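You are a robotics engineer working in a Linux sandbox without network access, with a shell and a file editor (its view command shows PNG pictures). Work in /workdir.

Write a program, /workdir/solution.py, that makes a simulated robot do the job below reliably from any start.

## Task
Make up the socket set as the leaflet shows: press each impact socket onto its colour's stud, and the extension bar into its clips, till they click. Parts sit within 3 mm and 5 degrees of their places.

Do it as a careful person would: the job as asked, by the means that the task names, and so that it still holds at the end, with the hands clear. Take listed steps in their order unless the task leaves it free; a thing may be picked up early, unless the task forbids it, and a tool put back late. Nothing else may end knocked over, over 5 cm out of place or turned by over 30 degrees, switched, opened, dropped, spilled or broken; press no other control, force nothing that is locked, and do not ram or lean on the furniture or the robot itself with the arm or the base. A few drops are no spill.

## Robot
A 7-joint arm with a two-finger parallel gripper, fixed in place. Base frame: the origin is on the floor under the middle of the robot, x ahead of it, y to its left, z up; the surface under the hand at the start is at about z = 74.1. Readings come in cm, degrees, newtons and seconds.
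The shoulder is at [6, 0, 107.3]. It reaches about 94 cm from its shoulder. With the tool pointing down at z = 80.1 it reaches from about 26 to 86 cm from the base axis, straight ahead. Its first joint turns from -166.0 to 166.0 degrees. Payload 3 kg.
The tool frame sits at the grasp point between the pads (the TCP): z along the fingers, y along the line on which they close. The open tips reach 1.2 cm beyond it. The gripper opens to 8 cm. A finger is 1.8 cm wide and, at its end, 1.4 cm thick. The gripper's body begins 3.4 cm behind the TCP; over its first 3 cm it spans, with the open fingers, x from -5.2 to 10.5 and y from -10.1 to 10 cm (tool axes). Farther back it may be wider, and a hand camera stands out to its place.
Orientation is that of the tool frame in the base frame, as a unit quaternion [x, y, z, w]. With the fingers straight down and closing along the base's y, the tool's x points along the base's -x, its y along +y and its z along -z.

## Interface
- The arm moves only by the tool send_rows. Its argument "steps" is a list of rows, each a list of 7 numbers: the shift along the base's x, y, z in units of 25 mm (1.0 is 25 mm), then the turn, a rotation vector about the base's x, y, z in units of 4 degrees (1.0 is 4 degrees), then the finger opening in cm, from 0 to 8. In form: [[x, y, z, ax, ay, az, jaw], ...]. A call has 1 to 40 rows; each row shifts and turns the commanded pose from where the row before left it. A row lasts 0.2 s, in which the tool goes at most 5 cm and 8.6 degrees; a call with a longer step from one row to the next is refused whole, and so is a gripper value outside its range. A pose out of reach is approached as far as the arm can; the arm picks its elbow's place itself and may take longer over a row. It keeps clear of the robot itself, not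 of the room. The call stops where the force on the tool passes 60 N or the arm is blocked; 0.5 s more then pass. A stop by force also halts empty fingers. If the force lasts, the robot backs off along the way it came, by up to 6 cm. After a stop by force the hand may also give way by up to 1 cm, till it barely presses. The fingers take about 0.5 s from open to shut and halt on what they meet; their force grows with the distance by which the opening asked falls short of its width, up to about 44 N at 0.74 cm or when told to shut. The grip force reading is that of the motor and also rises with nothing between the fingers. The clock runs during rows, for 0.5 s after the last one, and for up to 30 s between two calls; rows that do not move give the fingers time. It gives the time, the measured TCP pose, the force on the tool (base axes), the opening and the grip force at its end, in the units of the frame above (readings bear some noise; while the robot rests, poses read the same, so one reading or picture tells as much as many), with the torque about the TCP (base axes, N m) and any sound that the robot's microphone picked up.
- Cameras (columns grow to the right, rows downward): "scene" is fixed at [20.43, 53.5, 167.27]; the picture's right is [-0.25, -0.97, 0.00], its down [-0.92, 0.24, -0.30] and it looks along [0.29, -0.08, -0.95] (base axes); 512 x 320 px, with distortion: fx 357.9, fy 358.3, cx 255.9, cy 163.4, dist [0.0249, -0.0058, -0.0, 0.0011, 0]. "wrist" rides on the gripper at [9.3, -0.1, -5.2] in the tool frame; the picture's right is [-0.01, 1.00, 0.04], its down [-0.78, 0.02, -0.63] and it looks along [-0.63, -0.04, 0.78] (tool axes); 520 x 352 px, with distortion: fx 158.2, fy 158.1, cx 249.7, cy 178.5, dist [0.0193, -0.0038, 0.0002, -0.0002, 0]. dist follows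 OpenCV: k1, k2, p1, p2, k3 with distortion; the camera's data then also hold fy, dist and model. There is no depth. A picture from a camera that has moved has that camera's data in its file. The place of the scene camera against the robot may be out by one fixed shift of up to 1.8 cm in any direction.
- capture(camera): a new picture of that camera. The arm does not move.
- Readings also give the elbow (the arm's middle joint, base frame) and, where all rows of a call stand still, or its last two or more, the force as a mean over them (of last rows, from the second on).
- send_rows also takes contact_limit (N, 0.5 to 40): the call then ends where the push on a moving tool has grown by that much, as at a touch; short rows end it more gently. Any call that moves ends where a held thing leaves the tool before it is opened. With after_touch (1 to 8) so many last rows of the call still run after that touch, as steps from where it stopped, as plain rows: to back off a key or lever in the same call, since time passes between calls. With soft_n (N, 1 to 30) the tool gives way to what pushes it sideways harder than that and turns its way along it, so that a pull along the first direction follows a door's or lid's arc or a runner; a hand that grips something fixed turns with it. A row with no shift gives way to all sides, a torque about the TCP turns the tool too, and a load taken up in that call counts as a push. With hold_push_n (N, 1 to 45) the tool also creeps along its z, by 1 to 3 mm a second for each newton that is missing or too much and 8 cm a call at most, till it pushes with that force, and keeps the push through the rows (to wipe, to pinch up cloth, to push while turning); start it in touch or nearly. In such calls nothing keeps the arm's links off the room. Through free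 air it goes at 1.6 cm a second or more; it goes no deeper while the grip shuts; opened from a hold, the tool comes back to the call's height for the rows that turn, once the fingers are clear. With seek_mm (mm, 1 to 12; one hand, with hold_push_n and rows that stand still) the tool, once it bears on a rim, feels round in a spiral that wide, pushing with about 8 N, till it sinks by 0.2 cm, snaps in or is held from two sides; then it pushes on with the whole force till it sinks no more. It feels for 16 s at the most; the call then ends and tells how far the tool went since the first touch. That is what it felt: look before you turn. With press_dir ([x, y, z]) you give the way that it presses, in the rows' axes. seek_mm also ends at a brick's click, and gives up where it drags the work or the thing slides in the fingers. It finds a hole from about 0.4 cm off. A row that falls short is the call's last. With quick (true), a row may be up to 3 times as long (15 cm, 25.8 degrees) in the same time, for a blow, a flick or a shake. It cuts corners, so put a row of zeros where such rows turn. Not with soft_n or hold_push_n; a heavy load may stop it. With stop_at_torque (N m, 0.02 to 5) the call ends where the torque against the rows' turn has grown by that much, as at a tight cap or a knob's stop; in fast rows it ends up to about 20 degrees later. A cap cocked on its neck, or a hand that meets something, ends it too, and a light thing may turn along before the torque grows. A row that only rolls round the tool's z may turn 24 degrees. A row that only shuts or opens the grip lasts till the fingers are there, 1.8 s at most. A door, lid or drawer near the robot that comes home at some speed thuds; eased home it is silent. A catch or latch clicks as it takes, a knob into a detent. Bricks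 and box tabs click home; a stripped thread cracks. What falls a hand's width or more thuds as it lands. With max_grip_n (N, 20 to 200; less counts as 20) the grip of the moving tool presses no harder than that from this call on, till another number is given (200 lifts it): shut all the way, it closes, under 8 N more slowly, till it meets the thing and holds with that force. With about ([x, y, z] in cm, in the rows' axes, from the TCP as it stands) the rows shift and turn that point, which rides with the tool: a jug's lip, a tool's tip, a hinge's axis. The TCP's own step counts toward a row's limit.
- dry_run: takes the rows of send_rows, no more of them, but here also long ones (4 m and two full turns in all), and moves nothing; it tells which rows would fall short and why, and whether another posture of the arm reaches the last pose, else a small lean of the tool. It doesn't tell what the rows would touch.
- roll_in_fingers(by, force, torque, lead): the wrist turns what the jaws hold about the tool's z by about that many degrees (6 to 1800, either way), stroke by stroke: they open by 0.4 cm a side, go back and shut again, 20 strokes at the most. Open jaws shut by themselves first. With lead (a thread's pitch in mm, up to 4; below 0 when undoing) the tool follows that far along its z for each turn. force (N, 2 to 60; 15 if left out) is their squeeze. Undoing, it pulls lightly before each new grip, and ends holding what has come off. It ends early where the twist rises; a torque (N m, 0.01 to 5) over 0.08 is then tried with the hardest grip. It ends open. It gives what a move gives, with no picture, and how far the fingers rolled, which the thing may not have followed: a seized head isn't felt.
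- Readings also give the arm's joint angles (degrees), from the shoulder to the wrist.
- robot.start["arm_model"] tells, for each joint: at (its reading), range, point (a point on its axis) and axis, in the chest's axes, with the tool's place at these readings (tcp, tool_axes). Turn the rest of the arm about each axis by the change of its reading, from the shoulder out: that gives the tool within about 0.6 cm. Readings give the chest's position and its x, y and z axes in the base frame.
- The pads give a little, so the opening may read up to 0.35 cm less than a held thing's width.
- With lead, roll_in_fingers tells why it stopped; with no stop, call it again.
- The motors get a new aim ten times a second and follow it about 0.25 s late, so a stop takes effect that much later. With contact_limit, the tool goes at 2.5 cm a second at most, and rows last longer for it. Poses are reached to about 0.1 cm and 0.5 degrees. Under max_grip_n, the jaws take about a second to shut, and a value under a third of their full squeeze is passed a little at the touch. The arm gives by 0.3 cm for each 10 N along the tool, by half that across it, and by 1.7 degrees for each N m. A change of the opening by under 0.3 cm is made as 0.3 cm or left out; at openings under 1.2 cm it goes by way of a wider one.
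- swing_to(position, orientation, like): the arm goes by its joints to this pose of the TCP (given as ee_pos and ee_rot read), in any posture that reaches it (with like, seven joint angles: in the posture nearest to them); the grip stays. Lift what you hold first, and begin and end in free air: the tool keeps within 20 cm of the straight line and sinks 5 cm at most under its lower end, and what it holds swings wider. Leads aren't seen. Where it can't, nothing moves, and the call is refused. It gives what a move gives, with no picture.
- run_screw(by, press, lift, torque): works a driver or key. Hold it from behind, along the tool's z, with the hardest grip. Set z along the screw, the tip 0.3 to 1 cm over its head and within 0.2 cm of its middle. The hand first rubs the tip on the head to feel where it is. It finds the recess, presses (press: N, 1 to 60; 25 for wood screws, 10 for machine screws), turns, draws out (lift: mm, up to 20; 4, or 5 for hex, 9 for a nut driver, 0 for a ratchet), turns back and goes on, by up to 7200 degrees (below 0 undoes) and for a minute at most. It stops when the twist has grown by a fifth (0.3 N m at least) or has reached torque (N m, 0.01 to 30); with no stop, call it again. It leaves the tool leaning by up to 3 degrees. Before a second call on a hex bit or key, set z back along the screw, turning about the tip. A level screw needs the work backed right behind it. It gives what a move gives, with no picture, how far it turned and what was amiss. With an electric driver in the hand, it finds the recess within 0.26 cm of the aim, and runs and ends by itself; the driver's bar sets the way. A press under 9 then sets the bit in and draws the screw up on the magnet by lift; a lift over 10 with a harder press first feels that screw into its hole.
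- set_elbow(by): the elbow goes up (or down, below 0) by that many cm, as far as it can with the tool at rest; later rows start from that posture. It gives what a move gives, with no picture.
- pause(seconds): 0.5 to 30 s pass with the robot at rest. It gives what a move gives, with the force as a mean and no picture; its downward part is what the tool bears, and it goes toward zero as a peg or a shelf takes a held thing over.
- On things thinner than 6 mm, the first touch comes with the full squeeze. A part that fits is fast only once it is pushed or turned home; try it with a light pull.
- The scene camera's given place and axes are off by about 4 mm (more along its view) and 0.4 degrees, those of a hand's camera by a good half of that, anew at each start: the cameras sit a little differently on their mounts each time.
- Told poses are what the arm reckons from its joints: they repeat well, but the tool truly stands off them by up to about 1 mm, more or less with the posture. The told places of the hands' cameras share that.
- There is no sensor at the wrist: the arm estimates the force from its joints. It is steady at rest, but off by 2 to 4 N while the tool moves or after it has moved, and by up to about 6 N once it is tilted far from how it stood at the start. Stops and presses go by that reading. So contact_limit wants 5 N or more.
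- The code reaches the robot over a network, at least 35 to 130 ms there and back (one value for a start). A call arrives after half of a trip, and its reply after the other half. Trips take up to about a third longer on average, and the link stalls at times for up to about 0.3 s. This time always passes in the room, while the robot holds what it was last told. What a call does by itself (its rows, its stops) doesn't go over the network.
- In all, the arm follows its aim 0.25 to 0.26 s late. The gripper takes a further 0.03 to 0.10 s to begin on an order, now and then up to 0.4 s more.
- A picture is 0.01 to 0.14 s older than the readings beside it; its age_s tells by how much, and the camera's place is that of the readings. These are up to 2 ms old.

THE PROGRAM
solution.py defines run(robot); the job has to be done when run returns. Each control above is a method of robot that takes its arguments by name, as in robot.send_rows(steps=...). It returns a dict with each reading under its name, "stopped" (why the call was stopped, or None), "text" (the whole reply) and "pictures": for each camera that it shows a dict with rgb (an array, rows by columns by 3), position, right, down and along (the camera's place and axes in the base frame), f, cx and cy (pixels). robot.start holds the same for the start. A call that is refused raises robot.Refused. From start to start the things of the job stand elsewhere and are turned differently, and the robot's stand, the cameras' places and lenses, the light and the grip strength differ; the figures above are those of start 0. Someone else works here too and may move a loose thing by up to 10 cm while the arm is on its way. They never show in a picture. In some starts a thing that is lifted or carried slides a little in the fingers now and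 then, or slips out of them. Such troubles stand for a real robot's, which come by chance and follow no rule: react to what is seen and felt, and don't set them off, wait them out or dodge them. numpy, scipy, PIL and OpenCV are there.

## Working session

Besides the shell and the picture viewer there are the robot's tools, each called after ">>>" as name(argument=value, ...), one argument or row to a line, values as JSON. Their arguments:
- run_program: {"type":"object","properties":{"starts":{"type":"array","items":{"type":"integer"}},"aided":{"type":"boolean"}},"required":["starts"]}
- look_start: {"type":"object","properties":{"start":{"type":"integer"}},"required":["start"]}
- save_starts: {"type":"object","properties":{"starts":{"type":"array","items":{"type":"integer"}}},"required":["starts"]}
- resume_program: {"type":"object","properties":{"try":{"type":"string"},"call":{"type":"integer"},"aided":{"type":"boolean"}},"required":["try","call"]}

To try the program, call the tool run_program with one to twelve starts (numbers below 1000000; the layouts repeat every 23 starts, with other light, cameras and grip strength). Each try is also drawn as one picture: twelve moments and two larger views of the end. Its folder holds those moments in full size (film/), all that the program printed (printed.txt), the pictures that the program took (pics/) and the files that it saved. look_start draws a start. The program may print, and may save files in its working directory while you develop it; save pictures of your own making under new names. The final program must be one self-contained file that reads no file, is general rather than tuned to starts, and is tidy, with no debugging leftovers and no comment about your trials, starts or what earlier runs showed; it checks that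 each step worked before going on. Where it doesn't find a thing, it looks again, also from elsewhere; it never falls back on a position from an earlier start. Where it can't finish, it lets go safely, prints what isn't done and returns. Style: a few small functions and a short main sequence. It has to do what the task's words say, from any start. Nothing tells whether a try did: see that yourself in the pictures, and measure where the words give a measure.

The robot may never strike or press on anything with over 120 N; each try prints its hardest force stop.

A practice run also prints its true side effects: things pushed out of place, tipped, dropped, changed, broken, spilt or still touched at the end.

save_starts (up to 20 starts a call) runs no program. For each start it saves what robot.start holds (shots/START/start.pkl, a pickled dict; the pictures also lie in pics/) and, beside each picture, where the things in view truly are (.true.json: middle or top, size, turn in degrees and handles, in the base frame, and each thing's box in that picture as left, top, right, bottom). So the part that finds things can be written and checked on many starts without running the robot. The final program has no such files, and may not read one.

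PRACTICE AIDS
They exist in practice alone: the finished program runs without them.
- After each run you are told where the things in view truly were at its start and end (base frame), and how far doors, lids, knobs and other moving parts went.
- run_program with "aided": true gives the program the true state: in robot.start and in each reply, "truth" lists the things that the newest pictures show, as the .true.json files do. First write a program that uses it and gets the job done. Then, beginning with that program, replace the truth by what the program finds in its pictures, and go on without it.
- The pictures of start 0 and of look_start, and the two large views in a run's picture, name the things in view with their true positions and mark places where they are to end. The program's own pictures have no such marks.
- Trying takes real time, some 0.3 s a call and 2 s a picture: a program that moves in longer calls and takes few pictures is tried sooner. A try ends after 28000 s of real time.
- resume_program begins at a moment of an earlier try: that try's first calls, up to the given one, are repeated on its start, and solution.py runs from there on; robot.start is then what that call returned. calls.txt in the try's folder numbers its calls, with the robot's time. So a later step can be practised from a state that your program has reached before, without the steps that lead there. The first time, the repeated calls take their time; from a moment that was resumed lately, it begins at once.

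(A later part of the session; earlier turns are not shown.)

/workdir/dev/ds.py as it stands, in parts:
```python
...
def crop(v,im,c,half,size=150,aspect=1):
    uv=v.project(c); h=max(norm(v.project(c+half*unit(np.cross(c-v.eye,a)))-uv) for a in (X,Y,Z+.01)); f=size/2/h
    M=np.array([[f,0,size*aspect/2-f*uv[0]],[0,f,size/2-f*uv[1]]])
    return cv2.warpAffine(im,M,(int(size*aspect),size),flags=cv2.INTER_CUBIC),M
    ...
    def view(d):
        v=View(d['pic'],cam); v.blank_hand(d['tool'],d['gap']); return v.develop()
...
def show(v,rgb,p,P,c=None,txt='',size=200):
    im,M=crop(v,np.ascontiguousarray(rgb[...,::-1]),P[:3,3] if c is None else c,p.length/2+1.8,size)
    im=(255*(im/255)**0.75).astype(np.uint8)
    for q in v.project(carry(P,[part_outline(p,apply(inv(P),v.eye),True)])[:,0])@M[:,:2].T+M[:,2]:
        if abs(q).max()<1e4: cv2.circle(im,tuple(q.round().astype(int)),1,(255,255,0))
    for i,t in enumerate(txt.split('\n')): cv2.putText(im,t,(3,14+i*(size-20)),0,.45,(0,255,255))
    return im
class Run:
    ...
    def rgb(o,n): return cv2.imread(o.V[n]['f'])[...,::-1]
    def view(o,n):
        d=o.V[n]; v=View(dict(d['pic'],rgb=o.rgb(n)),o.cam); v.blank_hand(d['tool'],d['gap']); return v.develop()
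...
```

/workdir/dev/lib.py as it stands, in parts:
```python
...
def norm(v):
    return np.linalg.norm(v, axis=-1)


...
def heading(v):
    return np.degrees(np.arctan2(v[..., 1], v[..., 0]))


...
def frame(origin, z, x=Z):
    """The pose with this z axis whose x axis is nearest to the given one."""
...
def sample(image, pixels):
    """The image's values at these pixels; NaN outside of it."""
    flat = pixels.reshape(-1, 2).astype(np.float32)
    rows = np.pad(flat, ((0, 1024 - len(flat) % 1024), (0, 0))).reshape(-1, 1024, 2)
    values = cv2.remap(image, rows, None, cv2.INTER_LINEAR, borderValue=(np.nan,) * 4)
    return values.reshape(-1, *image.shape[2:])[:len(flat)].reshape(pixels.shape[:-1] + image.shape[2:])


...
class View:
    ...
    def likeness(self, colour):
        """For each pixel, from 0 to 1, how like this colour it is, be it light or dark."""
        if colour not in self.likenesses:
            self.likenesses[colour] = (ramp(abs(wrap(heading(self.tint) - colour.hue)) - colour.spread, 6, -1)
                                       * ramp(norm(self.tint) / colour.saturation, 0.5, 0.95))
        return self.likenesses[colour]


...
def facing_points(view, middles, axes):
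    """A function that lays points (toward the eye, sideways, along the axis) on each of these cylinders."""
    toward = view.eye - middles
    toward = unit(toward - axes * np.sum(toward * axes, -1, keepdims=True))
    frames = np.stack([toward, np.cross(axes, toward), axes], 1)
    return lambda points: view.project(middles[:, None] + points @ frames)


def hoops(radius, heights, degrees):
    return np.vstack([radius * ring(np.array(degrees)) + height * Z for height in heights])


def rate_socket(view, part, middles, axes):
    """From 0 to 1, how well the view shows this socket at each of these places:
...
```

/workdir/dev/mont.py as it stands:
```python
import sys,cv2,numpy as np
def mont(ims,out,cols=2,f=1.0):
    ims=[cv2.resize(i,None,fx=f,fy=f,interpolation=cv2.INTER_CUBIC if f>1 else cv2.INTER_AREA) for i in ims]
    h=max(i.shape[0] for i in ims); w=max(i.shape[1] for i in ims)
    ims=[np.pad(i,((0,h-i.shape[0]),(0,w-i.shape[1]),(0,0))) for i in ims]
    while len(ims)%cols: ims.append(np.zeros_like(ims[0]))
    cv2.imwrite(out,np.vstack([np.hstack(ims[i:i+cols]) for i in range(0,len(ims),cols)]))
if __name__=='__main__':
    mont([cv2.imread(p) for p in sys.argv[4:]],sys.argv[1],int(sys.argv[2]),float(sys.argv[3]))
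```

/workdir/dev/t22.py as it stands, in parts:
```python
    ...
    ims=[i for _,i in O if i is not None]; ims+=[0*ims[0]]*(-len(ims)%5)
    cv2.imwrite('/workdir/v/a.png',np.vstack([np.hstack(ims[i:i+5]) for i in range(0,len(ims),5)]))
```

```bash
cd /workdir && cat src/40_view.py src/80_job.py && cat dev/ds.py
```

```text
# ---------------------------------------------------------------- pictures


def tint(colour):
    """A vector that hardly changes in a shadow: its heading is the hue, its length the saturation."""
    return np.log(colour + 0.03) @ unit(np.float32([[1, 0, -1], [-1, 2, -1]])).T


def sample(image, pixels):
    """The image's values at these pixels; NaN outside of it."""
    flat = pixels.reshape(-1, 2).astype(np.float32)
    rows = np.pad(flat, ((0, 1024 - len(flat) % 1024), (0, 0))).reshape(-1, 1024, 2)
    values = cv2.remap(image, rows, None, cv2.INTER_LINEAR, borderValue=(np.nan,) * 4)
    return values.reshape(-1, *image.shape[2:])[:len(flat)].reshape(pixels.shape[:-1] + image.shape[2:])


def known_mean(values, least=0.5):
    """The mean along the last axis without the NaNs; it fades if less than that share is known."""
    return np.nansum(values, -1) / np.maximum(np.isfinite(values).sum(-1), least * values.shape[-1])


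class Camera:
    """What is learnt about a camera: its white, and the errors of its told data
    (shift, turn, and shift of the picture's centre)."""

    def __init__(self):
        self.white, self.error = None, np.zeros(8)

    def learn_white(self, colours, share):
        """Take this share of the colours, the lightest that aren't overexposed, for white."""
        colours = np.reshape(colours, (-1, 3))
        colours = colours[np.nan_to_num(colours.max(1), nan=255) < 252]
        if len(colours):
            self.white = np.median(colours[colours.min(1) >= np.quantile(colours.min(1), 1 - share)], 0)


class View:
    """One picture, with the means to go between it and the base frame."""

    def __init__(self, picture, camera):
        self.camera, self.rgb = camera, picture["rgb"].astype(np.float32)
        self.told = frame(picture["position"], np.array(picture["along"]), np.array(picture["right"]))
        self.focal = np.array([picture["f"], picture.get("fy", picture["f"])])
        self.centre = np.array([picture["cx"], picture["cy"]]) - 0.5
        self.distortion = np.array(picture.get("dist", np.zeros(5)), float)
        self.widest = np.sum((0.56 * np.array(self.rgb.shape[1::-1]) / self.focal) ** 2)

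    @property
    def pose(self):
        return self.told @ shift(self.camera.error[:3]) @ turn(self.camera.error[3:6])

    @property
    def eye(self):
        return apply(self.told, self.camera.error[:3])

    def relative_to(self, pose):
        """The same picture, with this pose in the place of the base frame."""
        view = copy(self)
        view.told = inv(pose) @ self.told
        return view

    def distort(self, flat):
        x, y = flat[..., 0], flat[..., 1]
        k1, k2, p1, p2, k3 = self.distortion
        r = np.minimum(x * x + y * y, self.widest)
        gain = 1 + r * (k1 + r * (k2 + r * k3)) + 2 * np.clip(p1 * y + p2 * x, -0.1, 0.1)
        return np.stack([x * gain + p2 * r, y * gain + p1 * r], -1)

    def project(self, points):
        local = apply(inv(self.pose), points)
        flat = local[..., :2] / np.maximum(local[..., 2:], 0.01)
        return self.distort(flat) * self.focal + self.centre + self.camera.error[6:]

    def rays(self, pixels):
        flat = seen = (pixels - self.centre - self.camera.error[6:]) / self.focal
        for _ in range(8):
            flat = flat + seen - self.distort(flat)
        return unit(flat @ self.pose[:3, :2].T + self.pose[:3, 2])

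    def zoom(self, points):
        """Pixels to a cm at these points."""
        return self.focal[0] / np.maximum(apply(inv(self.pose), points)[..., 2], 1)

    def read(self, layer, points):
        return sample(layer, self.project(points))

    def cover(self, points):
        """A mask of what the convex hull of these points covers."""
        corners = np.clip(self.project(points), -5000, 5000).round().astype(np.int32)
        mask = np.zeros(self.rgb.shape[:2], np.uint8)
        return cv2.dilate(cv2.fillConvexPoly(mask, cv2.convexHull(corners), 1), np.ones((5, 5))) > 0

    def blank_hand(self, tool, jaw):
        """Mark the pixels that show the gripper itself as unknown."""
        for side in (-1, 1):
            finger = finger_points(jaw, side)
            outer = np.vstack([finger[13::2], finger[-5::2] - Z])
            for piece in (finger[:18], np.vstack([outer, outer - 1.7 * side * Y])):
                self.rgb[self.cover(apply(tool, piece))] = np.nan
        self.rgb[self.cover(apply(tool, grid([2.0], np.linspace(-11, 11, 9), [-3.4, -6.5])))] = np.nan

    def develop(self):
        """Work out the layers in which things are sought."""
        colour = cv2.GaussianBlur(self.rgb, (3, 3), 0.5) / self.camera.white
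        self.tint, self.value = tint(colour), colour.max(-1) + 0.02
        self.likenesses = {WHITE: ramp(norm(self.tint), 0.26, 0.14)}
        self.ground = np.maximum(self.likeness(TABLE_COLOUR), self.likeness(BOARD_COLOUR))
        return self

    def likeness(self, colour):
        """For each pixel, from 0 to 1, how like this colour it is, be it light or dark."""
        if colour not in self.likenesses:
            self.likenesses[colour] = (ramp(abs(wrap(heading(self.tint) - colour.hue)) - colour.spread, 6, -1)
                                       * ramp(norm(self.tint) / colour.saturation, 0.5, 0.95))
        return self.likenesses[colour]
# ---------------------------------------------------------------- moving about and looking

TABLE_GUESS = 74.1  # the table's height as the task gives it
SURE = 0.06  # a part with this merit counts as found


class Job:
    """The robot, what it knows of the bench, and what it holds."""

    def __init__(self, robot):
        self.robot, self.arm, self.camera = robot, Arm(robot), Camera()
        picture = robot.start["pictures"]["wrist"]
        self.camera.learn_white(picture["rgb"], 0.04)
        self.lens = apply(inv(self.arm.pose), picture["position"])
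        self.body = body_points(self.lens)
        self.bench = self.spot = None
        self.load = self.grip = None  # the part in the fingers, and its pose in the tool frame

    def look(self):
        view = View(self.robot.capture(camera="wrist")["pictures"]["wrist"], self.camera)
        view.blank_hand(self.arm.pose, self.arm.gap)
        return view.develop()

    def travel(self, goal):
        """Go up and over everything, then feel down to the goal; tells whether the tool got there."""
        arm, above, near = self.arm, raised(self, goal, TRAVEL_HEIGHT), raised(self, goal)
        if not arm.move(departure(self, arm.aim)):
            return False
        *by_way_of, last = plan_route(self, above)
        go = arm.carry if self.load else arm.swing
        return (all(map(go, by_way_of)) and go(last, above) and arm.move(near)
                and (np.allclose(near, goal) or arm.move(goal, 0.5, contact_limit=10)))

    def look_at(self, target, dislike, **options):
        self.travel(plan_view(self, target, dislike, **options))
        return self.look()


def slanting(degrees):
    return lambda sights: abs(angle(sights, -Z) - degrees) / 15


def survey(job, bearing):
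    """Views from high up of the table round this bearing."""
    side = np.sign(bearing - job.arm.bearing(job.arm.aim[:3, 3])) or 1
    views = []
    for aside, distance, height, inward in ((-36, 52, 30, 10), (-12, 56, 30, 10), (12, 56, 30, 10),
                                            (36, 52, 30, 10), (25, 36, 24, 25), (-25, 36, 24, 25)):
        pose = job.arm.polar_pose(bearing + side * aside, distance, TABLE_GUESS + height, inward)
        if job.bench:
            job.travel(pose)
        else:
            job.arm.swing(job.arm.posture(pose).joints, pose)
        views.append(job.look())
    return views


def holder_hint(job):
    """Where the scene camera seems to show the holder."""
    view = View(job.robot.capture(camera="scene")["pictures"]["scene"], Camera())
    view.camera.learn_white(view.rgb, 0.04)
    return spot_holder(view.develop(), np.array([20, 0, TABLE_GUESS + PLATE[2]]), 75, SCALES)[1][:3, 3]


def map_bench(job):
    """Find the holder, calibrate the hand's camera on it, and map what lies round it."""
    near = holder_hint(job)
    for elsewhere in (0, 50, 25, 0, 50):
        bearing = np.clip(job.arm.bearing(near), -20, 80)
        overviews = survey(job, bearing)
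        job.camera.learn_white([view.rgb for view in overviews[:4]], 0.04)
        job.camera.error = np.zeros(8)
        sightings = [sighting for view in overviews if (sighting := sight_holder(view.develop(), near, 45))]
        if not sightings:
            near = 55 * ring(elsewhere) + near * Z
            continue
        job.bench, near = Bench(*sightings[-1], overviews), sightings[-1][0][:3, 3]
        close = [job.look_at(near, slanting(slant), spins=[spin])
                 for spin, slant in ((-90, 30), (0, 5), (0, 50), (90, 10), (170, 25))]
        if found := calibrate(overviews + close, near):
            job.bench = Bench(*found, [view.develop() for view in overviews])
            for part in job.bench.parts:
                part.leads = gather_leads(job.bench, overviews, part)
                part.pose = part.leads.pop(0) if part.leads else None
            return
    raise CannotFinish("the holder was not found")


def check_holder(job, view):
    """Bring the holder's pose up to date; tells whether the view shows it."""
    bench = job.bench
    seated = [part for part in bench.parts if part.clicked]
    blockers = [(part, pose) for part, pose in bench.placed(job.load) if not part.clicked]
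    blockers += [(job.load, job.arm.pose @ job.grip)] if job.load else []
    spotted = spot_holder(view, bench.holder[:3, 3], 14, [bench.scale], seated)[1]
    share, pose = max((track_holder(view, start, bench.scale, seated, blockers, reach)
                       for start, reach in ((bench.holder, 0.4), (spotted, 0.9))), key=first)
    if share > 0.68:
        bench.holder = pose
    return share > 0.68


def find_holder_again(job):
    for distance, slant, spin in ((24, 10, 0), (30, 30, 0), (24, 20, 90), (24, 20, -90)):
        if check_holder(job, job.look_at(job.bench.holder[:3, 3], slanting(slant), distance=distance, spins=[spin])):
            return
    raise CannotFinish("the holder is no longer to be seen")


def inspect(job, part, guess):
    """Look at a place from two sides or more; if the part is near there, note its pose and its neighbours'."""
    def dislike(sights):
        off_axis = angle(sights, guess[:3, 2])
        cost = 20 * ramp(abs(off_axis - 90), 45, 80) ** 2 + (0 if part.is_socket else abs(off_axis - 55) / 12)
        return cost + slanting(35)(sights) + sum(5 * ramp(angle(sights, target - view.eye), 45, 0) for view in views)

    bench, views, merit, hope = job.bench, [], 0, 0
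    while len(views) < 2 or (merit < 2 * SURE and hope > SURE / 5 and len(views) < 4):
        target = apply(guess, (0 if part.is_socket else -2.5) * Z)
        views.append(job.look_at(target, dislike))
        earlier = merit if len(views) > 2 else 0
        merit, pose = identify(bench, views[-2:], part, guess)
        if merit > SURE / 2 and norm((pose - guess)[:3, 2:].ravel()) < 0.3:  # another pair of views bears it out
            merit += earlier
        if merit < SURE / 2 and len(views) > 1:  # it may have been moved between the views
            merit, pose = identify(bench, views[-1:], part, guess)
            merit = min(merit, SURE / 2)
        guess, hope = pose if merit > SURE / 8 else guess, max(merit, hope / 3)
    for other in bench.parts:
        if other is not part and not other.clicked:
            sureness, pose = identify(bench, views[-2:], other, guess, 16)
            other.pose = pose if sureness > 2 * SURE else other.pose
    if merit > SURE:
        part.pose = guess
        bench.chart_rests(views[-2:], guess[:3, 3])
    return merit > SURE


def places_to_seek(job, part):
    """Yields poses near which the part may be: the known ones, then those that new, wider looks suggest."""
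    bench, known, part.pose = job.bench, part.pose, None
    yield from [known] * (known is not None)
    while part.leads:
        yield part.leads.pop(0)
    yield from gather_leads(bench, survey(job, job.arm.bearing(bench.holder[:3, 3])), part)
    for target in bench.search_grid(bench.holder if known is None else known, job.arm.shoulder):
        merit, pose = identify(bench, [job.look_at(target, slanting(15), distance=26)], part, shift(target), 22)
        if merit > SURE / 2:
            yield pose


def locate(job, part):
    if not any(inspect(job, part, guess) for guess in places_to_seek(job, part)):
        raise CannotFinish(f"the {part.name} was not found")
    part.leads = []
import sys,pickle,glob,json,time
sys.path.insert(0,'/workdir/dev')
from lib import *
from mont import mont
np.set_printoptions(precision=2,suppress=True,linewidth=170)
TN={'fifteen':15,'seventeen':17,'nineteen':19,'twenty-one':21,'twenty-two':22,'twenty-four':24,'twenty-seven':27,'thirty':30}
def tname(t):
    return 'extension bar' if 'extension' in t['name'] else '%d mm socket'%TN[t['name'].split('-milli')[0]] if 'impact' in t['name'] else t['name']
def tpose(t):
    c=np.array(t['centre'],float); y=float(t['yaw'])
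    if 'extension' in t['name']: return frame(c,ring(y))
    return frame(c,ring(y-90)) if t['tilt']>60 else frame(c,Z,ring(y))
def hpose(h):
    S=h['size'][0]/23.67
    return shift([*h['centre'][:2],h['foot_top_z'][0]+1.45*S])@turn(h['yaw']*Z),S
def load(n):
    return pickle.load(open(glob.glob(f'/workdir/runs/01[123]_start{n}/data.pkl')[0],'rb'))
def shot(n):
    s=pickle.load(open(f'/workdir/shots/{n}/start.pkl','rb')); s['truth']=json.load(open(f'/workdir/shots/{n}/pics/000_scene.true.json'))['things']; return s
def bgr(p): return np.ascontiguousarray(p['rgb'][...,::-1])
def crop(v,im,c,half,size=150,aspect=1):
    uv=v.project(c); h=max(norm(v.project(c+half*unit(np.cross(c-v.eye,a)))-uv) for a in (X,Y,Z+.01)); f=size/2/h
    M=np.array([[f,0,size*aspect/2-f*uv[0]],[0,f,size/2-f*uv[1]]])
    return cv2.warpAffine(im,M,(int(size*aspect),size),flags=cv2.INTER_CUBIC),M
def setup(n):
    P,s,err,white=pickle.load(open('/workdir/dev/calib.pkl','rb'))[n]; cam=Camera(); cam.error,cam.white=err,white; D=load(n)
    def view(d):
        v=View(d['pic'],cam); v.blank_hand(d['tool'],d['gap']); return v.develop()
    return D,Bench(P,s,[view(d) for d in D[:6]]),view
def show(v,rgb,p,P,c=None,txt='',size=200):
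    im,M=crop(v,np.ascontiguousarray(rgb[...,::-1]),P[:3,3] if c is None else c,p.length/2+1.8,size)
    im=(255*(im/255)**0.75).astype(np.uint8)
    for q in v.project(carry(P,[part_outline(p,apply(inv(P),v.eye),True)])[:,0])@M[:,:2].T+M[:,2]:
        if abs(q).max()<1e4: cv2.circle(im,tuple(q.round().astype(int)),1,(255,255,0))
    for i,t in enumerate(txt.split('\n')): cv2.putText(im,t,(3,14+i*(size-20)),0,.45,(0,255,255))
    return im
class Run:
    def __init__(o,pat):
        o.dir=sorted(glob.glob('/workdir/runs/'+pat))[-1]; o.D=pickle.load(open(o.dir+'/data.pkl','rb')); o.cam=Camera(); o.cam.__dict__.update(o.D['camera'])
        fs=sorted(glob.glob(o.dir+'/pics/*_wrist.png'),key=lambda f:int(f.split('/')[-1].split('_')[0]))[1:]; o.V={d['n']:dict(d,f=f) for d,f in zip(o.D['V'],fs)}; o.parts={p.name[:2]:p for p in make_parts(o.D['scale'] or 1)}
    def rgb(o,n): return cv2.imread(o.V[n]['f'])[...,::-1]
    def view(o,n):
        d=o.V[n]; v=View(dict(d['pic'],rgb=o.rgb(n)),o.cam); v.blank_hand(d['tool'],d['gap']); return v.develop()
    def job(o,n):
        d=o.V[n]; j=Job.__new__(Job); r=type('R',(),dict(start=o.D['start'])); j.arm=Arm(r); j.arm.pose=j.arm.aim=d['tool']; j.arm.joints=d['q']; j.arm.gap=d['gap']; j.camera=o.cam; j.lens=o.D['lens']; j.body=body_points(j.lens)
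        b=j.bench=Bench.__new__(Bench); b.chart=lambda v:0; b.__init__(d['holder'],o.D['scale'],[]); b.__dict__.update(o.D['maps']); b.barriers=[Barrier(*x) for x in b.barriers]
        for p,(P,c) in zip(b.parts,d['parts']): p.pose,p.clicked=P,c
        j.P={p.name[:2]:p for p in b.parts}; j.load=d['load'] and j.P[d['load'][:2]]; j.grip=d['grip']; upgrade(b); j.spot=b.free_spot(j.load or b.parts[0],b.holder,j.arm.shoulder); return j
def upgrade(b):
    low=b.bare|(b.board_distance<.7)|(b.holder_gap(b.cells)<.7); b.unknown_distance,b.edge_distance=distance_to(opened(~low,.8)),distance_to(~hull_round(low))
    b.vacant=b.bare|((b.board_distance<-1)&(b.foreign_distance>0)); b.surface=b.cells+b.scale*BOARD_HEIGHT*(b.board_distance<0)[...,None]*Z
```

```bash
cd /workdir && cat dev/lg.sh; dev/lg.sh 041_start53 470 580 170 | grep -v "^[0-9]* rows\|swing" | head -70
```

```text
#!/bin/bash
# lg.sh RUN from to : compact log
awk -v a=$2 -v b=$3 '$1>=a && $1<=b' /workdir/runs/$1/log.txt | grep -v "other\|inspect" | awk '/   z /{printf "%s/%s%s ",$4,$7,($8=="_"?"":$8); next}{print}' | sed 's/  */ /g; s/\[ /[/g; s/\. / /g; s/\.\]/]/g' | cut -c1-${4:-300}
470 666 look [-25 64 83 -0 0 45] [-26 35 1 106 -1 39 -45] gap 7.94
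470 666 id 19 2 0.38 [64.8 -26.2 74.8] ax[0.07 1 -0.01] err[0.05 0.01 0.05] tilt 90
470 666 grasp 19 2.39 jaw 4.23 [-23.1 64.1 75.3 -19.4 -6.7 -70.9] grip [-0.84 0 0.94] [0.94 -0 -0.34] spot [54.8 34.8 74.29] 2.33
81.89/-2 478 679 look [-23 64 80 -20 -7 -71] [-17 38 -4 108 -33 33 102] gap 4.24
478 679 pre 0.78 [0.05 -0.01 -0.01] [64.8 -26.2 74.8] ax[0.07 1 -0.01] err[0.05 0.01 0.05] tilt 90
481 688 picked gap 2.59 of 2.63
83.71/-2 490 702 look [35 60 84 51 32 -58] [22 55 1 76 38 98 33] gap 2.59
491 703 hand 0.88 [0.13 0.06 -0.13] ang 1.44 roll 4.26 [54.9 34.8 82.6] ax[-0.17 0.04 0.98] err[0.18 0.04 0.24] tilt 8
83.41/-3 77.54/-1 77.53/4 497 712 set down [35.15 60.07 77.32 53.18 28.21 -63.57]
504 721 look [35 60 85 -0 0 91] [32 28 3 116 -2 37 -89] gap 7.99
504 721 id 19 1 0.00 [54.8 34.8 76.5] ax[-0.16 0.08 0.98] err[0 0.23 0.41] tilt 0
508 726 look [36 61 85 -0 -0 180] [32 28 3 115 -3 37 -178] gap 7.99
508 726 id 19 2 0.00 [54.8 34.8 76.5] ax[-0.16 0.08 0.98] err[0 0.23 0.41] tilt 0
508 726 id 19 1 0.00 [54.8 34.8 76.5] ax[-0.16 0.08 0.98] err[0 0.23 0.41] tilt 0
508 726 !! miss 19
513 734 look [46 52 104 -0 10 0] [47 3 -1 118 0 69 0] gap 7.99
517 738 look [22 56 104 -0 10 0] [26 9 -4 109 0 71 -0] gap 7.99
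521 742 look [-2 56 104 -0 10 0] [-0 9 -2 109 0 72 -0] gap 7.99
525 746 look [-26 52 104 -0 10 0] [-23 2 -3 118 0 69 -0] gap 7.99
529 750 look [-15 36 98 -0 25 -0] [-17 -10 2 142 0 73 0] gap 7.99
533 754 look [35 36 98 0 25 -0] [33 -10 2 142 0 73 0] gap 7.99
533 754 !! survey
538 759 look [35 59 86 0 -20 0] [34 22 1 132 -2 6 1] gap 7.99
538 759 id 19 1 0.00 [55.3 34.7 75.6] ax[-0.03 -0.04 1 ] err[0.48 0.12 -0.45] tilt 0
83.63/-2 542 764 look [36 57 84 -0 -20 -91] [37 24 -1 135 0 1 90] gap 7.99
542 764 id 19 2 0.00 [55.3 34.7 75.6] ax[-0.03 -0.04 1 ] err[0.48 0.12 -0.45] tilt 0
542 764 id 19 1 0.01 [55 34.6 75.9] ax[0.01 -0.01 1 ] err[0.16 -0.03 -0.16] tilt 0
542 764 !! miss 19
546 770 look [8 56 84 -0 -0 0] [8 24 1 125 -1 31 0] gap 7.99
546 770 id 19 1 0.05 [65.4 3.8 78.9] ax[-0.17 0.09 0.98] err[10.62 -30.82 2.82] tilt 0
550 776 look [3 60 88 0 0 90] [2 24 1 117 -1 39 -90] gap 7.99
550 776 id 19 2 0.00 [65.4 3.8 78.9] ax[-0.17 0.09 0.98] err[10.62 -30.82 2.82] tilt 0
550 776 id 19 1 0.00 [65.4 3.8 78.9] ax[-0.17 0.09 0.98] err[10.62 -30.82 2.82] tilt 0
554 782 look [4 60 88 -0 -0 180] [3 24 1 116 -1 39 -179] gap 7.99
554 782 id 19 2 0.00 [62.9 8.1 73.4] ax[-0.62 -0.78 -0.03] err[8.06 -26.53 -2.73] tilt 0
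554 782 id 19 1 0.01 [63.7 8 74.6] ax[-0.68 -0.7 -0.21] err[8.93 -26.56 -1.52] tilt 0
560 793 look [8 58 83 0 -0 -91] [8 27 0 121 0 32 90] gap 7.99
560 793 id 19 2 0.00 [60.2 8.4 74.7] ax[0.2 -0.97 -0.15] err[5.37 -26.15 -1.4 ] tilt 0
560 793 id 19 1 0.01 [60.2 9.1 75.4] ax[0.26 -0.97 -0.05] err[5.42 -25.46 -0.66] tilt 0
560 793 !! miss 19
565 803 look [2 63 84 0 0 90] [0 32 2 109 -1 39 -90] gap 7.99
565 803 id 19 1 0.00 [68.6 2.4 75.4] ax[0.23 -0.97 -0 ] err[13.82 -32.23 -0.74] tilt 0
569 808 look [3 61 86 -0 -20 44] [2 25 1 128 -3 7 -42] gap 7.99
569 808 id 19 2 0.00 [68.6 2.4 75.4] ax[0.23 -0.97 -0 ] err[13.82 -32.23 -0.74] tilt 0
569 808 id 19 1 0.00 [68.6 2.4 75.4] ax[0.23 -0.97 -0 ] err[13.82 -32.23 -0.74] tilt 0
569 808 !! miss 19
573 816 look [28 57 91 0 -20 136] [29 12 -1 137 1 10 -137] gap 7.99
573 816 id 19 1 0.00 [54.5 35.4 75.6] ax[-0.21 0.4 -0.89] err[-0.32 0.85 -0.54] tilt 0
577 821 look [43 46 90 -25 1 88] [50 4 -0 141 -36 45 -53] gap 7.99
577 821 id 19 1 0.00 [40 30 73.4] ax[0 0 1] err[-14.8 -4.6 -2.69] tilt 0
```

```bash
cd /workdir/dev && cat > t23.py <<'E'
from ds import *
ims=[]
for pat,ns,pos in (('041_start53',[504,508,538,542],None),):
    r=Run(pat); p=r.parts['19']
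    for n in ns:
        v=r.view(n); P=frame(np.array([54.8,34.57,76.09]),Z)
        ims.append(show(v,r.rgb(n),p,P,txt=str(n),size=260))
        for lay in (v.likeness(p.colour),v.ground,v.value):
            g=np.repeat((255*np.nan_to_num(lay).clip(0,1)).astype(np.uint8)[...,None],3,2)
            ims.append(crop(v,g,P[:3,3],p.length/2+1.8,260)[0])
        print(n,rate_socket(v,p,P[None,:3,3],P[None,:3,2]))
        place=facing_points(v,P[None,:3,3],P[None,:3,2])
        b=place(hoops(p.radius,[p.band[0]+.3,p.band[1]-.3],range(-56,57,28)))
        t=sample(v.tint,b)[0]; print(heading(t),norm(t),sample(v.value,b))
print(r.cam.white)
cv2.imwrite('/workdir/v/a.png',mont(ims,4))
E
cat mont.py; rm -f ../v/a.png; python t23.py
```

```text
import sys,cv2,numpy as np
def mont(ims,out,cols=2,f=1.0):
    ims=[cv2.resize(i,None,fx=f,fy=f,interpolation=cv2.INTER_CUBIC if f>1 else cv2.INTER_AREA) for i in ims]
    h=max(i.shape[0] for i in ims); w=max(i.shape[1] for i in ims)
    ims=[np.pad(i,((0,h-i.shape[0]),(0,w-i.shape[1]),(0,0))) for i in ims]
    while len(ims)%cols: ims.append(np.zeros_like(ims[0]))
    cv2.imwrite(out,np.vstack([np.hstack(ims[i:i+cols]) for i in range(0,len(ims),cols)]))
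if __name__=='__main__':
    mont([cv2.imread(p) for p in sys.argv[4:]],sys.argv[1],int(sys.argv[2]),float(sys.argv[3]))
504 [0.]
[ 3.18  2.5  -0.28 -0.82  0.47  1.89  0.3  -1.62 -0.94  1.55] [0.68 1.1  1.16 1.15 0.83 0.62 1.19 1.25 1.13 0.79] [[0.37 0.27 0.3  0.33 0.38 0.39 0.31 0.33 0.34 0.34]]
508 [0.]
[ 0.88 -1.33 -0.06 -1.27  1.02  3.04 -2.82 -2.75 -3.41  0.28] [0.85 1.15 1.3  1.2  0.91 0.71 0.96 1.02 0.96 0.73] [[0.41 0.4  0.4  0.4  0.45 0.35 0.34 0.35 0.35 0.38]]
538 [0.]
[-0.41 -2.08 -2.13  0.42  2.56 -1.43  0.63  1.93  1.71  1.29] [1.09 1.32 1.31 1.26 0.78 1.09 1.58 1.68 1.54 0.76] [[0.54 0.46 0.39 0.32 0.39 0.53 0.5  0.45 0.36 0.4 ]]
542 [0.02]
[-3.   -4.47 -3.07 -2.21  0.61 -3.14 -4.58 -3.29 -1.99 -0.59] [1.   1.2  1.27 1.2  0.76 0.86 1.22 1.34 1.32 0.7 ] [[0.54 0.52 0.48 0.41 0.44 0.49 0.55 0.53 0.45 0.47]]
[196.67 192.79 185.22]Traceback (most recent call last):
  File "/workdir/dev/t23.py", line 16, in <module>
    cv2.imwrite('/workdir/v/a.png',mont(ims,4))
                                   ~~~~^^^^^^^
  File "/workdir/dev/mont.py", line 7, in mont
    cv2.imwrite(out,np.vstack([np.hstack(ims[i:i+cols]) for i in range(0,len(ims),cols)]))
    ~~~~~~~~~~~^^^^^^^^^^^^^^^^^^^^^^^^^^^^^^^^^^^^^^^^^^^^^^^^^^^^^^^^^^^^^^^^^^^^^^^^^^^
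cv2.error: OpenCV(4.12.0) :-1: error: (-5:Bad argument) in function 'imwrite'
> Overload resolution failed:
>  - Expected 'filename' to be a str or path-like object
>  - Expected 'filename' to be a str or path-like object
```

View /workdir/v/a.png

```text
The path /workdir/v/a.png does not exist. Please provide a valid path.
```

```bash
cd /workdir/dev && sed -i "s#cv2.imwrite('/workdir/v/a.png',mont(ims,4))#mont(ims,'/workdir/v/a.png',4,0.7)#" t23.py && python t23.py >/dev/null; python - <<'E'
from ds import *
r=Run('041_start53')
mont([r.rgb(n)[...,::-1] for n in (470,491,504,538)],'/workdir/v/b.png',2)
E
```

```text
Traceback (most recent call last):
  File "<stdin>", line 3, in <module>
  File "/workdir/dev/ds.py", line 41, in rgb
    def rgb(o,n): return cv2.imread(o.V[n]['f'])[...,::-1]
                                    ~~~^^^
KeyError: 491
```

View /workdir/v/b.png

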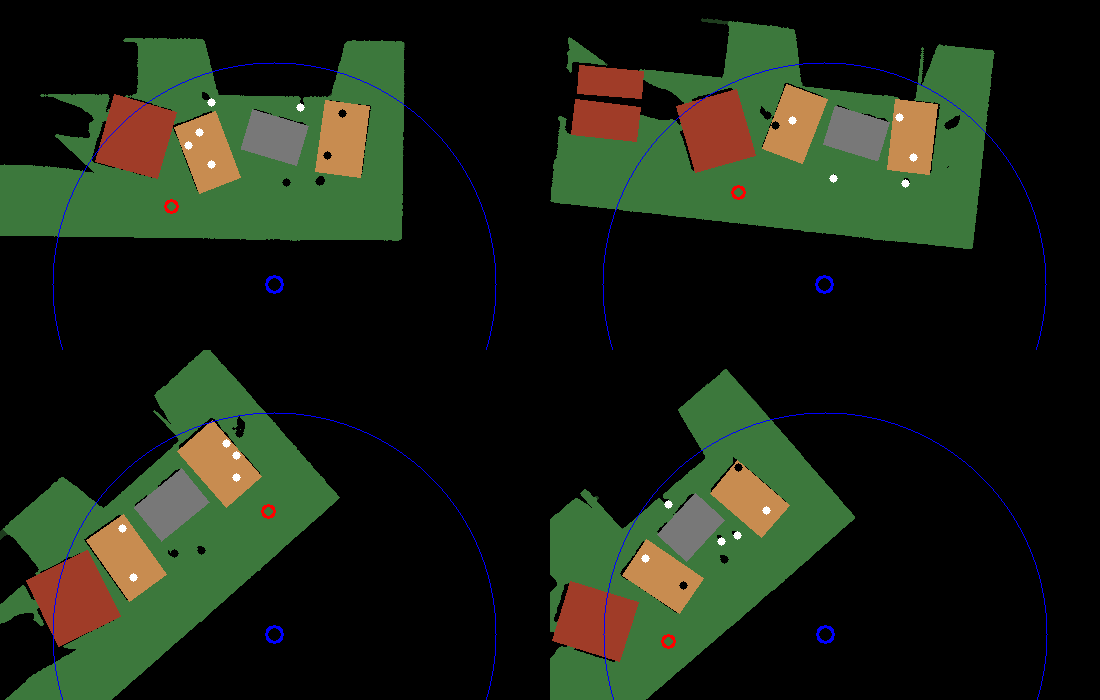

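```bash
cd /workdir/dev && rm -f ../v/b.png; python - <<'E'
from ds import *
r=Run('041_start53')
mont([r.rgb(n)[...,::-1] for n in (470,490,504,538)],'/workdir/v/b.png',2)
E
```

```text
(no output)
```

View /workdir/v/b.png

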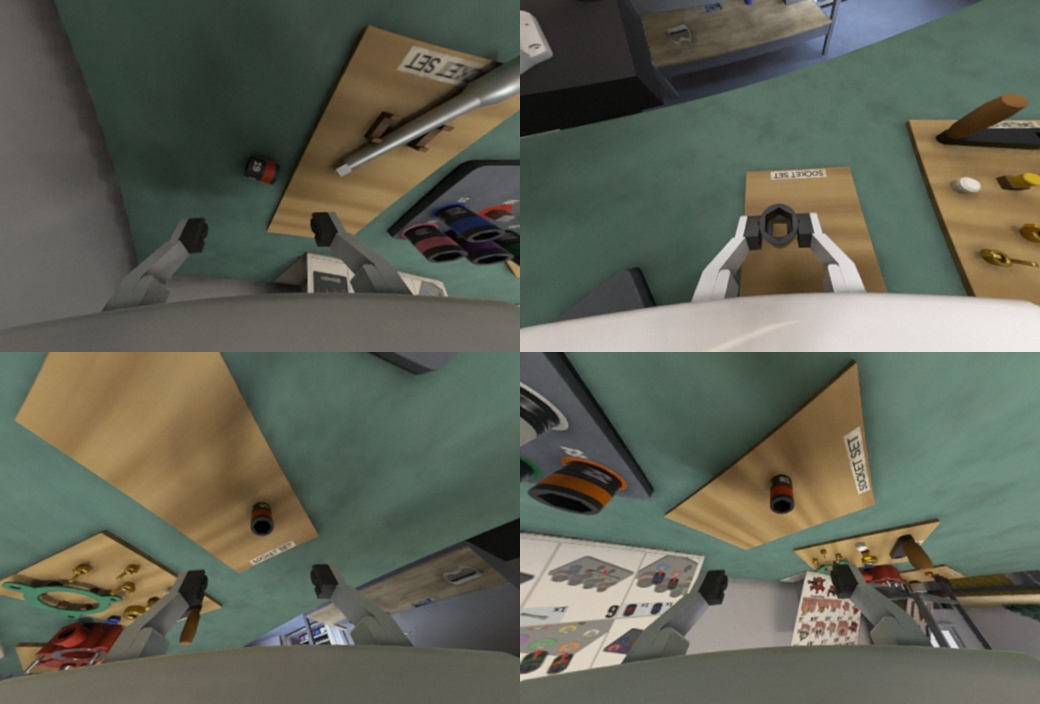

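View /workdir/v/a.png

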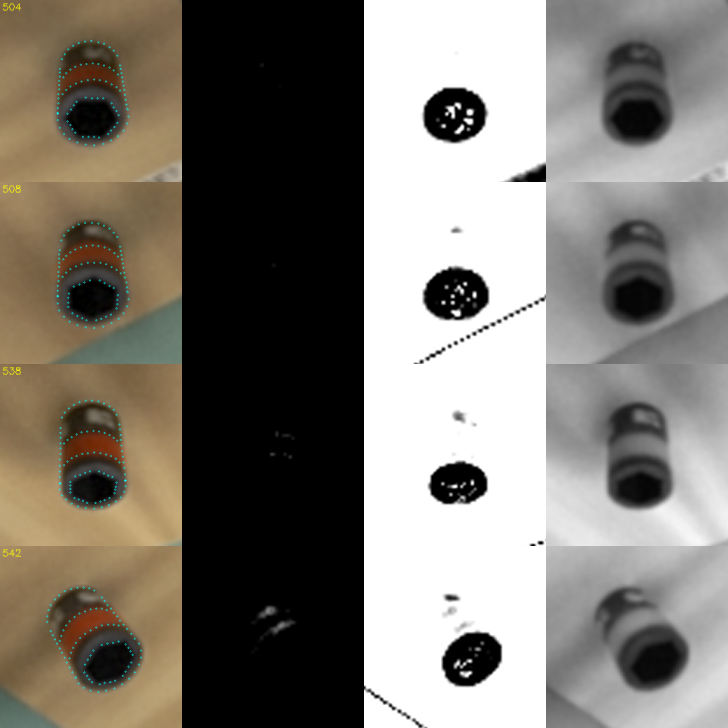

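```bash
cd /workdir; cat dev/log.py; ls runs | tr '\n' ' '
```

```text
# ---- dev logging
import pickle as _pk, time as _tm, traceback as _tb
np.set_printoptions(precision=2,suppress=True,linewidth=200)
_TN={'fifteen':15,'seventeen':17,'nineteen':19,'twenty-one':21,'twenty-two':22,'twenty-four':24,'twenty-seven':27,'thirty':30}
def _tname(t): return 'extension bar' if 'extension' in t['name'] else '%d mm socket'%_TN[t['name'].split('-milli')[0]] if 'impact' in t['name'] else t['name']
_S=dict(n=0,t=0,T={},V=[],job=None,log=None,ev=[])
def _L(*a):
    print('%3d %4.0f'%(_S['n'],_S['t']),*[('%.2f'%x if isinstance(x,(float,np.floating)) else x) for x in a],file=_S['log'],flush=True)
def _E(*a):
    _L('!!',*a); _S['ev'].append('%d:'%_S['n']+' '.join('%.2f'%x if isinstance(x,(float,np.floating)) else str(x) for x in a))
def _err(name,P):
    t=_S['T'].get(name)
    if P is None: return 'None'
    s='%s ax%s'%(P[:3,3].round(1),P[:3,2])
    return s if t is None else s+' err%s tilt %d'%((P[:3,3]-t['centre']).round(2),t['tilt'])
def _pol(a,P):
    o=P[:3,3]-a.shoulder; l=turn(-heading(o)*Z)@P; t=lean(-Z,l[:3,2])
    return np.array([heading(o),norm(o[:2]),P[2,3],*turn_of(t)[:2],heading((inv(t)@l@DOWN)[:3,0])])
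class _Rob:
    def __init__(o,r): o.r=r; o.start=r.start; o.Refused=r.Refused
    def __getattr__(o,k):
        def f(**a):
            try: r=getattr(o.r,k)(**a)
            except o.r.Refused as e: _E('REFUSED',k); _L(str(e)[:300],a if k=='swing_to' else '',_S.get('q')); raise
            if k=='swing_to' and _S['n']>14 and not r.get('stopped') and abs(np.subtract(r['joint angles'],a['like'])).max()>12: _E('posture'); _L(np.round(a['like']),np.round(r['joint angles']))
            _S['n']+=1; _S['t']=r.get('time_s',_S['t']); _S['q']=r.get('joint angles',_S.get('q'))
            if k=='capture':
                _S['T'].update({_tname(t):t for t in r.get('truth') or []})
                if a['camera']=='wrist': _S['V'].append(dict(n=_S['n'],pic={x:y for x,y in r['pictures']['wrist'].items() if x!='rgb'},all=dict(_S['T'])))
            if r.get('stopped'): _E('slip' if 'left the tool' in str(r['stopped']) else 'STOP '+str(r['stopped']).split(': ')[-1][22:50]); _L(r['text'][:400].replace('\n',' '))
            elif 'out of reach' in r['text']: _E('REACH'); _L('   R',len(a.get('steps',[])),[l for l in r['text'].split('\n') if 'reach' in l],np.array(_S['q']).round())
            if r.get('heard') and r['heard']!='snap': _E('heard',r['heard'])
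            if k=='send_rows' and len(a['steps'])==1 and a['steps'][0][2]<-.01: _L('      z',r['ee_pos'][2],*['%.0f'%x for x in r['ft_force']],r.get('heard') or '_',r['ee_pos'][:2])
            return r
        return f
def _wrap(name,after):
    f=globals()[name]
    def g(*a,**k):
        t=_tm.process_time(); r=f(*a,**k); after(r,_tm.process_time()-t,*a,**k); return r
    globals()[name]=g
_look=Job.look
def _lk(j):
    v=_look(j); b=j.bench
    _S['V'][-1].update(q=j.arm.joints,tool=j.arm.pose,gap=j.arm.gap,load=j.load and j.load.name,grip=j.grip,holder=b and b.holder,parts=b and [(p.pose,p.clicked) for p in b.parts]); _L('  look',_pol(j.arm,j.arm.pose).round(),np.array(_S['q']).round(),'gap',j.arm.gap); return v
Job.look=_lk
_wrap('identify',lambda r,t,b,vs,p,near,w=14:(w!=16 or r[0]>.05) and _L('   id' if w!=16 else '     other',p.name[:2],len(vs),float(r[0]),_err(p.name,r[1])))
_wrap('inspect',lambda r,t,j,p,g:_L(' inspect',p.name[:2],r,t) if r else _E('miss',p.name[:2]))
_wrap('calibrate',lambda r,t,*a:_L('calib',_err('socket holder',r[0]),r[1],_S['job'].camera.error) if r else _E('nocalib'))
_wrap('plan_grasp',lambda r,t,j,p:_L(' grasp',p.name[:2],float(r.cost),'jaw',float(r.jaw),_pol(j.arm,r.pose).round(1),'grip',r.grip[:3,3],r.grip[:3,2],'spot',j.spot,t) if r else _E('nograsp',p.name[:2]))
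_wrap('fit_part',lambda r,t,vs,p,P,re,*a,**k:re[0]==0.4 and _L('   pre',float(r[1][0]),(r[0]-P)[:3,3],_err(p.name,P)))
_wrap('pick',lambda r,t,j,p:_L(' picked gap',j.arm.gap,'of',p.width(j.grip)) if r else _E('nopick',p.name[:2]))
_wrap('measure_part',lambda r,t,vs,p,P,*a,**k:'spread' in k and _L('   hand',float(r[1][0]),(r[0]-_S['job'].grip)[:3,3],'ang',angle(r[0][:3,2],_S['job'].grip[:3,2]),'roll',wrap(heading((inv(_S['job'].grip)@r[0])[:3,0]),90),_err(p.name,_S['job'].arm.pose@r[0])))
_wrap('track_holder',lambda r,t,v,P,*a:_L('   holder',float(r[0]),(r[1]-_S['job'].bench.holder)[:2,3],'yaw',heading(r[1][:3,0]),*((r[1][:2,3]-h['centre'][:2],h['yaw']) if (h:=_S['T'].get('socket holder')) else ())))
_wrap('find_holder_again',lambda r,t,j:_E('refind holder'))
_wrap('survey',lambda r,t,j,b:_S['n']>20 and _E('survey'))
_wrap('press_home',lambda r,t,j,p:_E('press_home',p.name[:2],r,j.arm.heard_click))
_wrap('set_down',lambda r,t,j,g:_L(' set down',_pol(j.arm,g).round(2)))
_wrap('press_in',lambda r,t,j,g:_L(' pressed',_pol(j.arm,g).round(2)) if r else _E('noentry',float(g[2,3])))
_wrap('deliver',lambda r,t,j:0)
_wrap('wiggle',lambda r,t,a:_L('wiggle'))
_wrap('fit',lambda r,t,j,p:_L('FITTED',p.name,t))
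_cs=check_spot
def check_spot(j,v):
    s=j.spot; _cs(j,v)
    if s is not j.spot: _E('respot',float(norm(s-j.spot)))
_init=Job.__init__
def _in(j,r): _S['job']=j; _init(j,r)
Job.__init__=_in
_run=run
def run(robot):
    _S['log']=open('log.txt','w')
    try: _run(_Rob(robot))
    except Exception: _L(_tb.format_exc()); raise
    finally:
        j=_S['job']
        if j.bench and _S['T']:
            T={_tname(t):t for t in robot.capture(camera='scene')['truth']}; _S['final']=T; _L('final tilts',[(k[:2],t['tilt']) for k,t in T.items() if t['tilt']>0 and k[0] in '123e'])
        print(" ".join(_S["ev"][:16])); _L('cpu',_tm.process_time())
        if j.bench: j.bench.cells=None
        _pk.dump(dict(V=_S['V'],camera=j.camera.__dict__,ev=_S['ev'],scale=j.bench and j.bench.scale,start={k:v for k,v in robot.start.items() if k!='pictures'},lens=j.lens,final=_S.get('final'),maps=j.bench and dict(barriers=[tuple(x) for x in j.bench.barriers],**{k:getattr(j.bench,k) for k in ('bare','board_distance','foreign_distance','unknown_distance','edge_distance','vacant','surface')})),open('data.pkl','wb'))
002_start1 004_start0 005_start28 006_start9 007_start28 008_start28 009_start28 010_start28 011_start5 011_start8 012_start0 012_start1 012_start10 012_start11 012_start12 012_start2 012_start3 012_start4 012_start6 012_start7 012_start9 013_start13 013_start14 013_start15 013_start16 013_start17 013_start18 013_start19 013_start20 013_start21 013_start22 014_start0 015_start18 016_start18 017_start18 018_start0 018_start12 018_start14 018_start4 018_start5 018_start8 019_start14 020_start8 021_start8 022_start8 023_start8 024_start8 025_start14 025_start8 026_start8 027_start0 027_start28 028_start1 028_start2 028_start3 028_start6 028_start7 028_start9 029_start3 030_start3 031_start10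 031_start11 031_start13 031_start3 031_start6 031_start9 032_start13 033_start10 033_start15 033_start16 033_start17 033_start19 033_start20 034_start20 034_start21 034_start22 034_start28 034_start3 034_start8 035_start0 035_start12 035_start14 035_start4 036_start4 037_start4 038_start4 039_start4 040_start40 040_start41 040_start42 040_start43 040_start44 040_start45 040_start46 040_start47 040_start48 040_start49 040_start50 040_start51 041_start52 041_start53 041_start54 041_start55 041_start56 041_start57 041_start58 041_start59 
```

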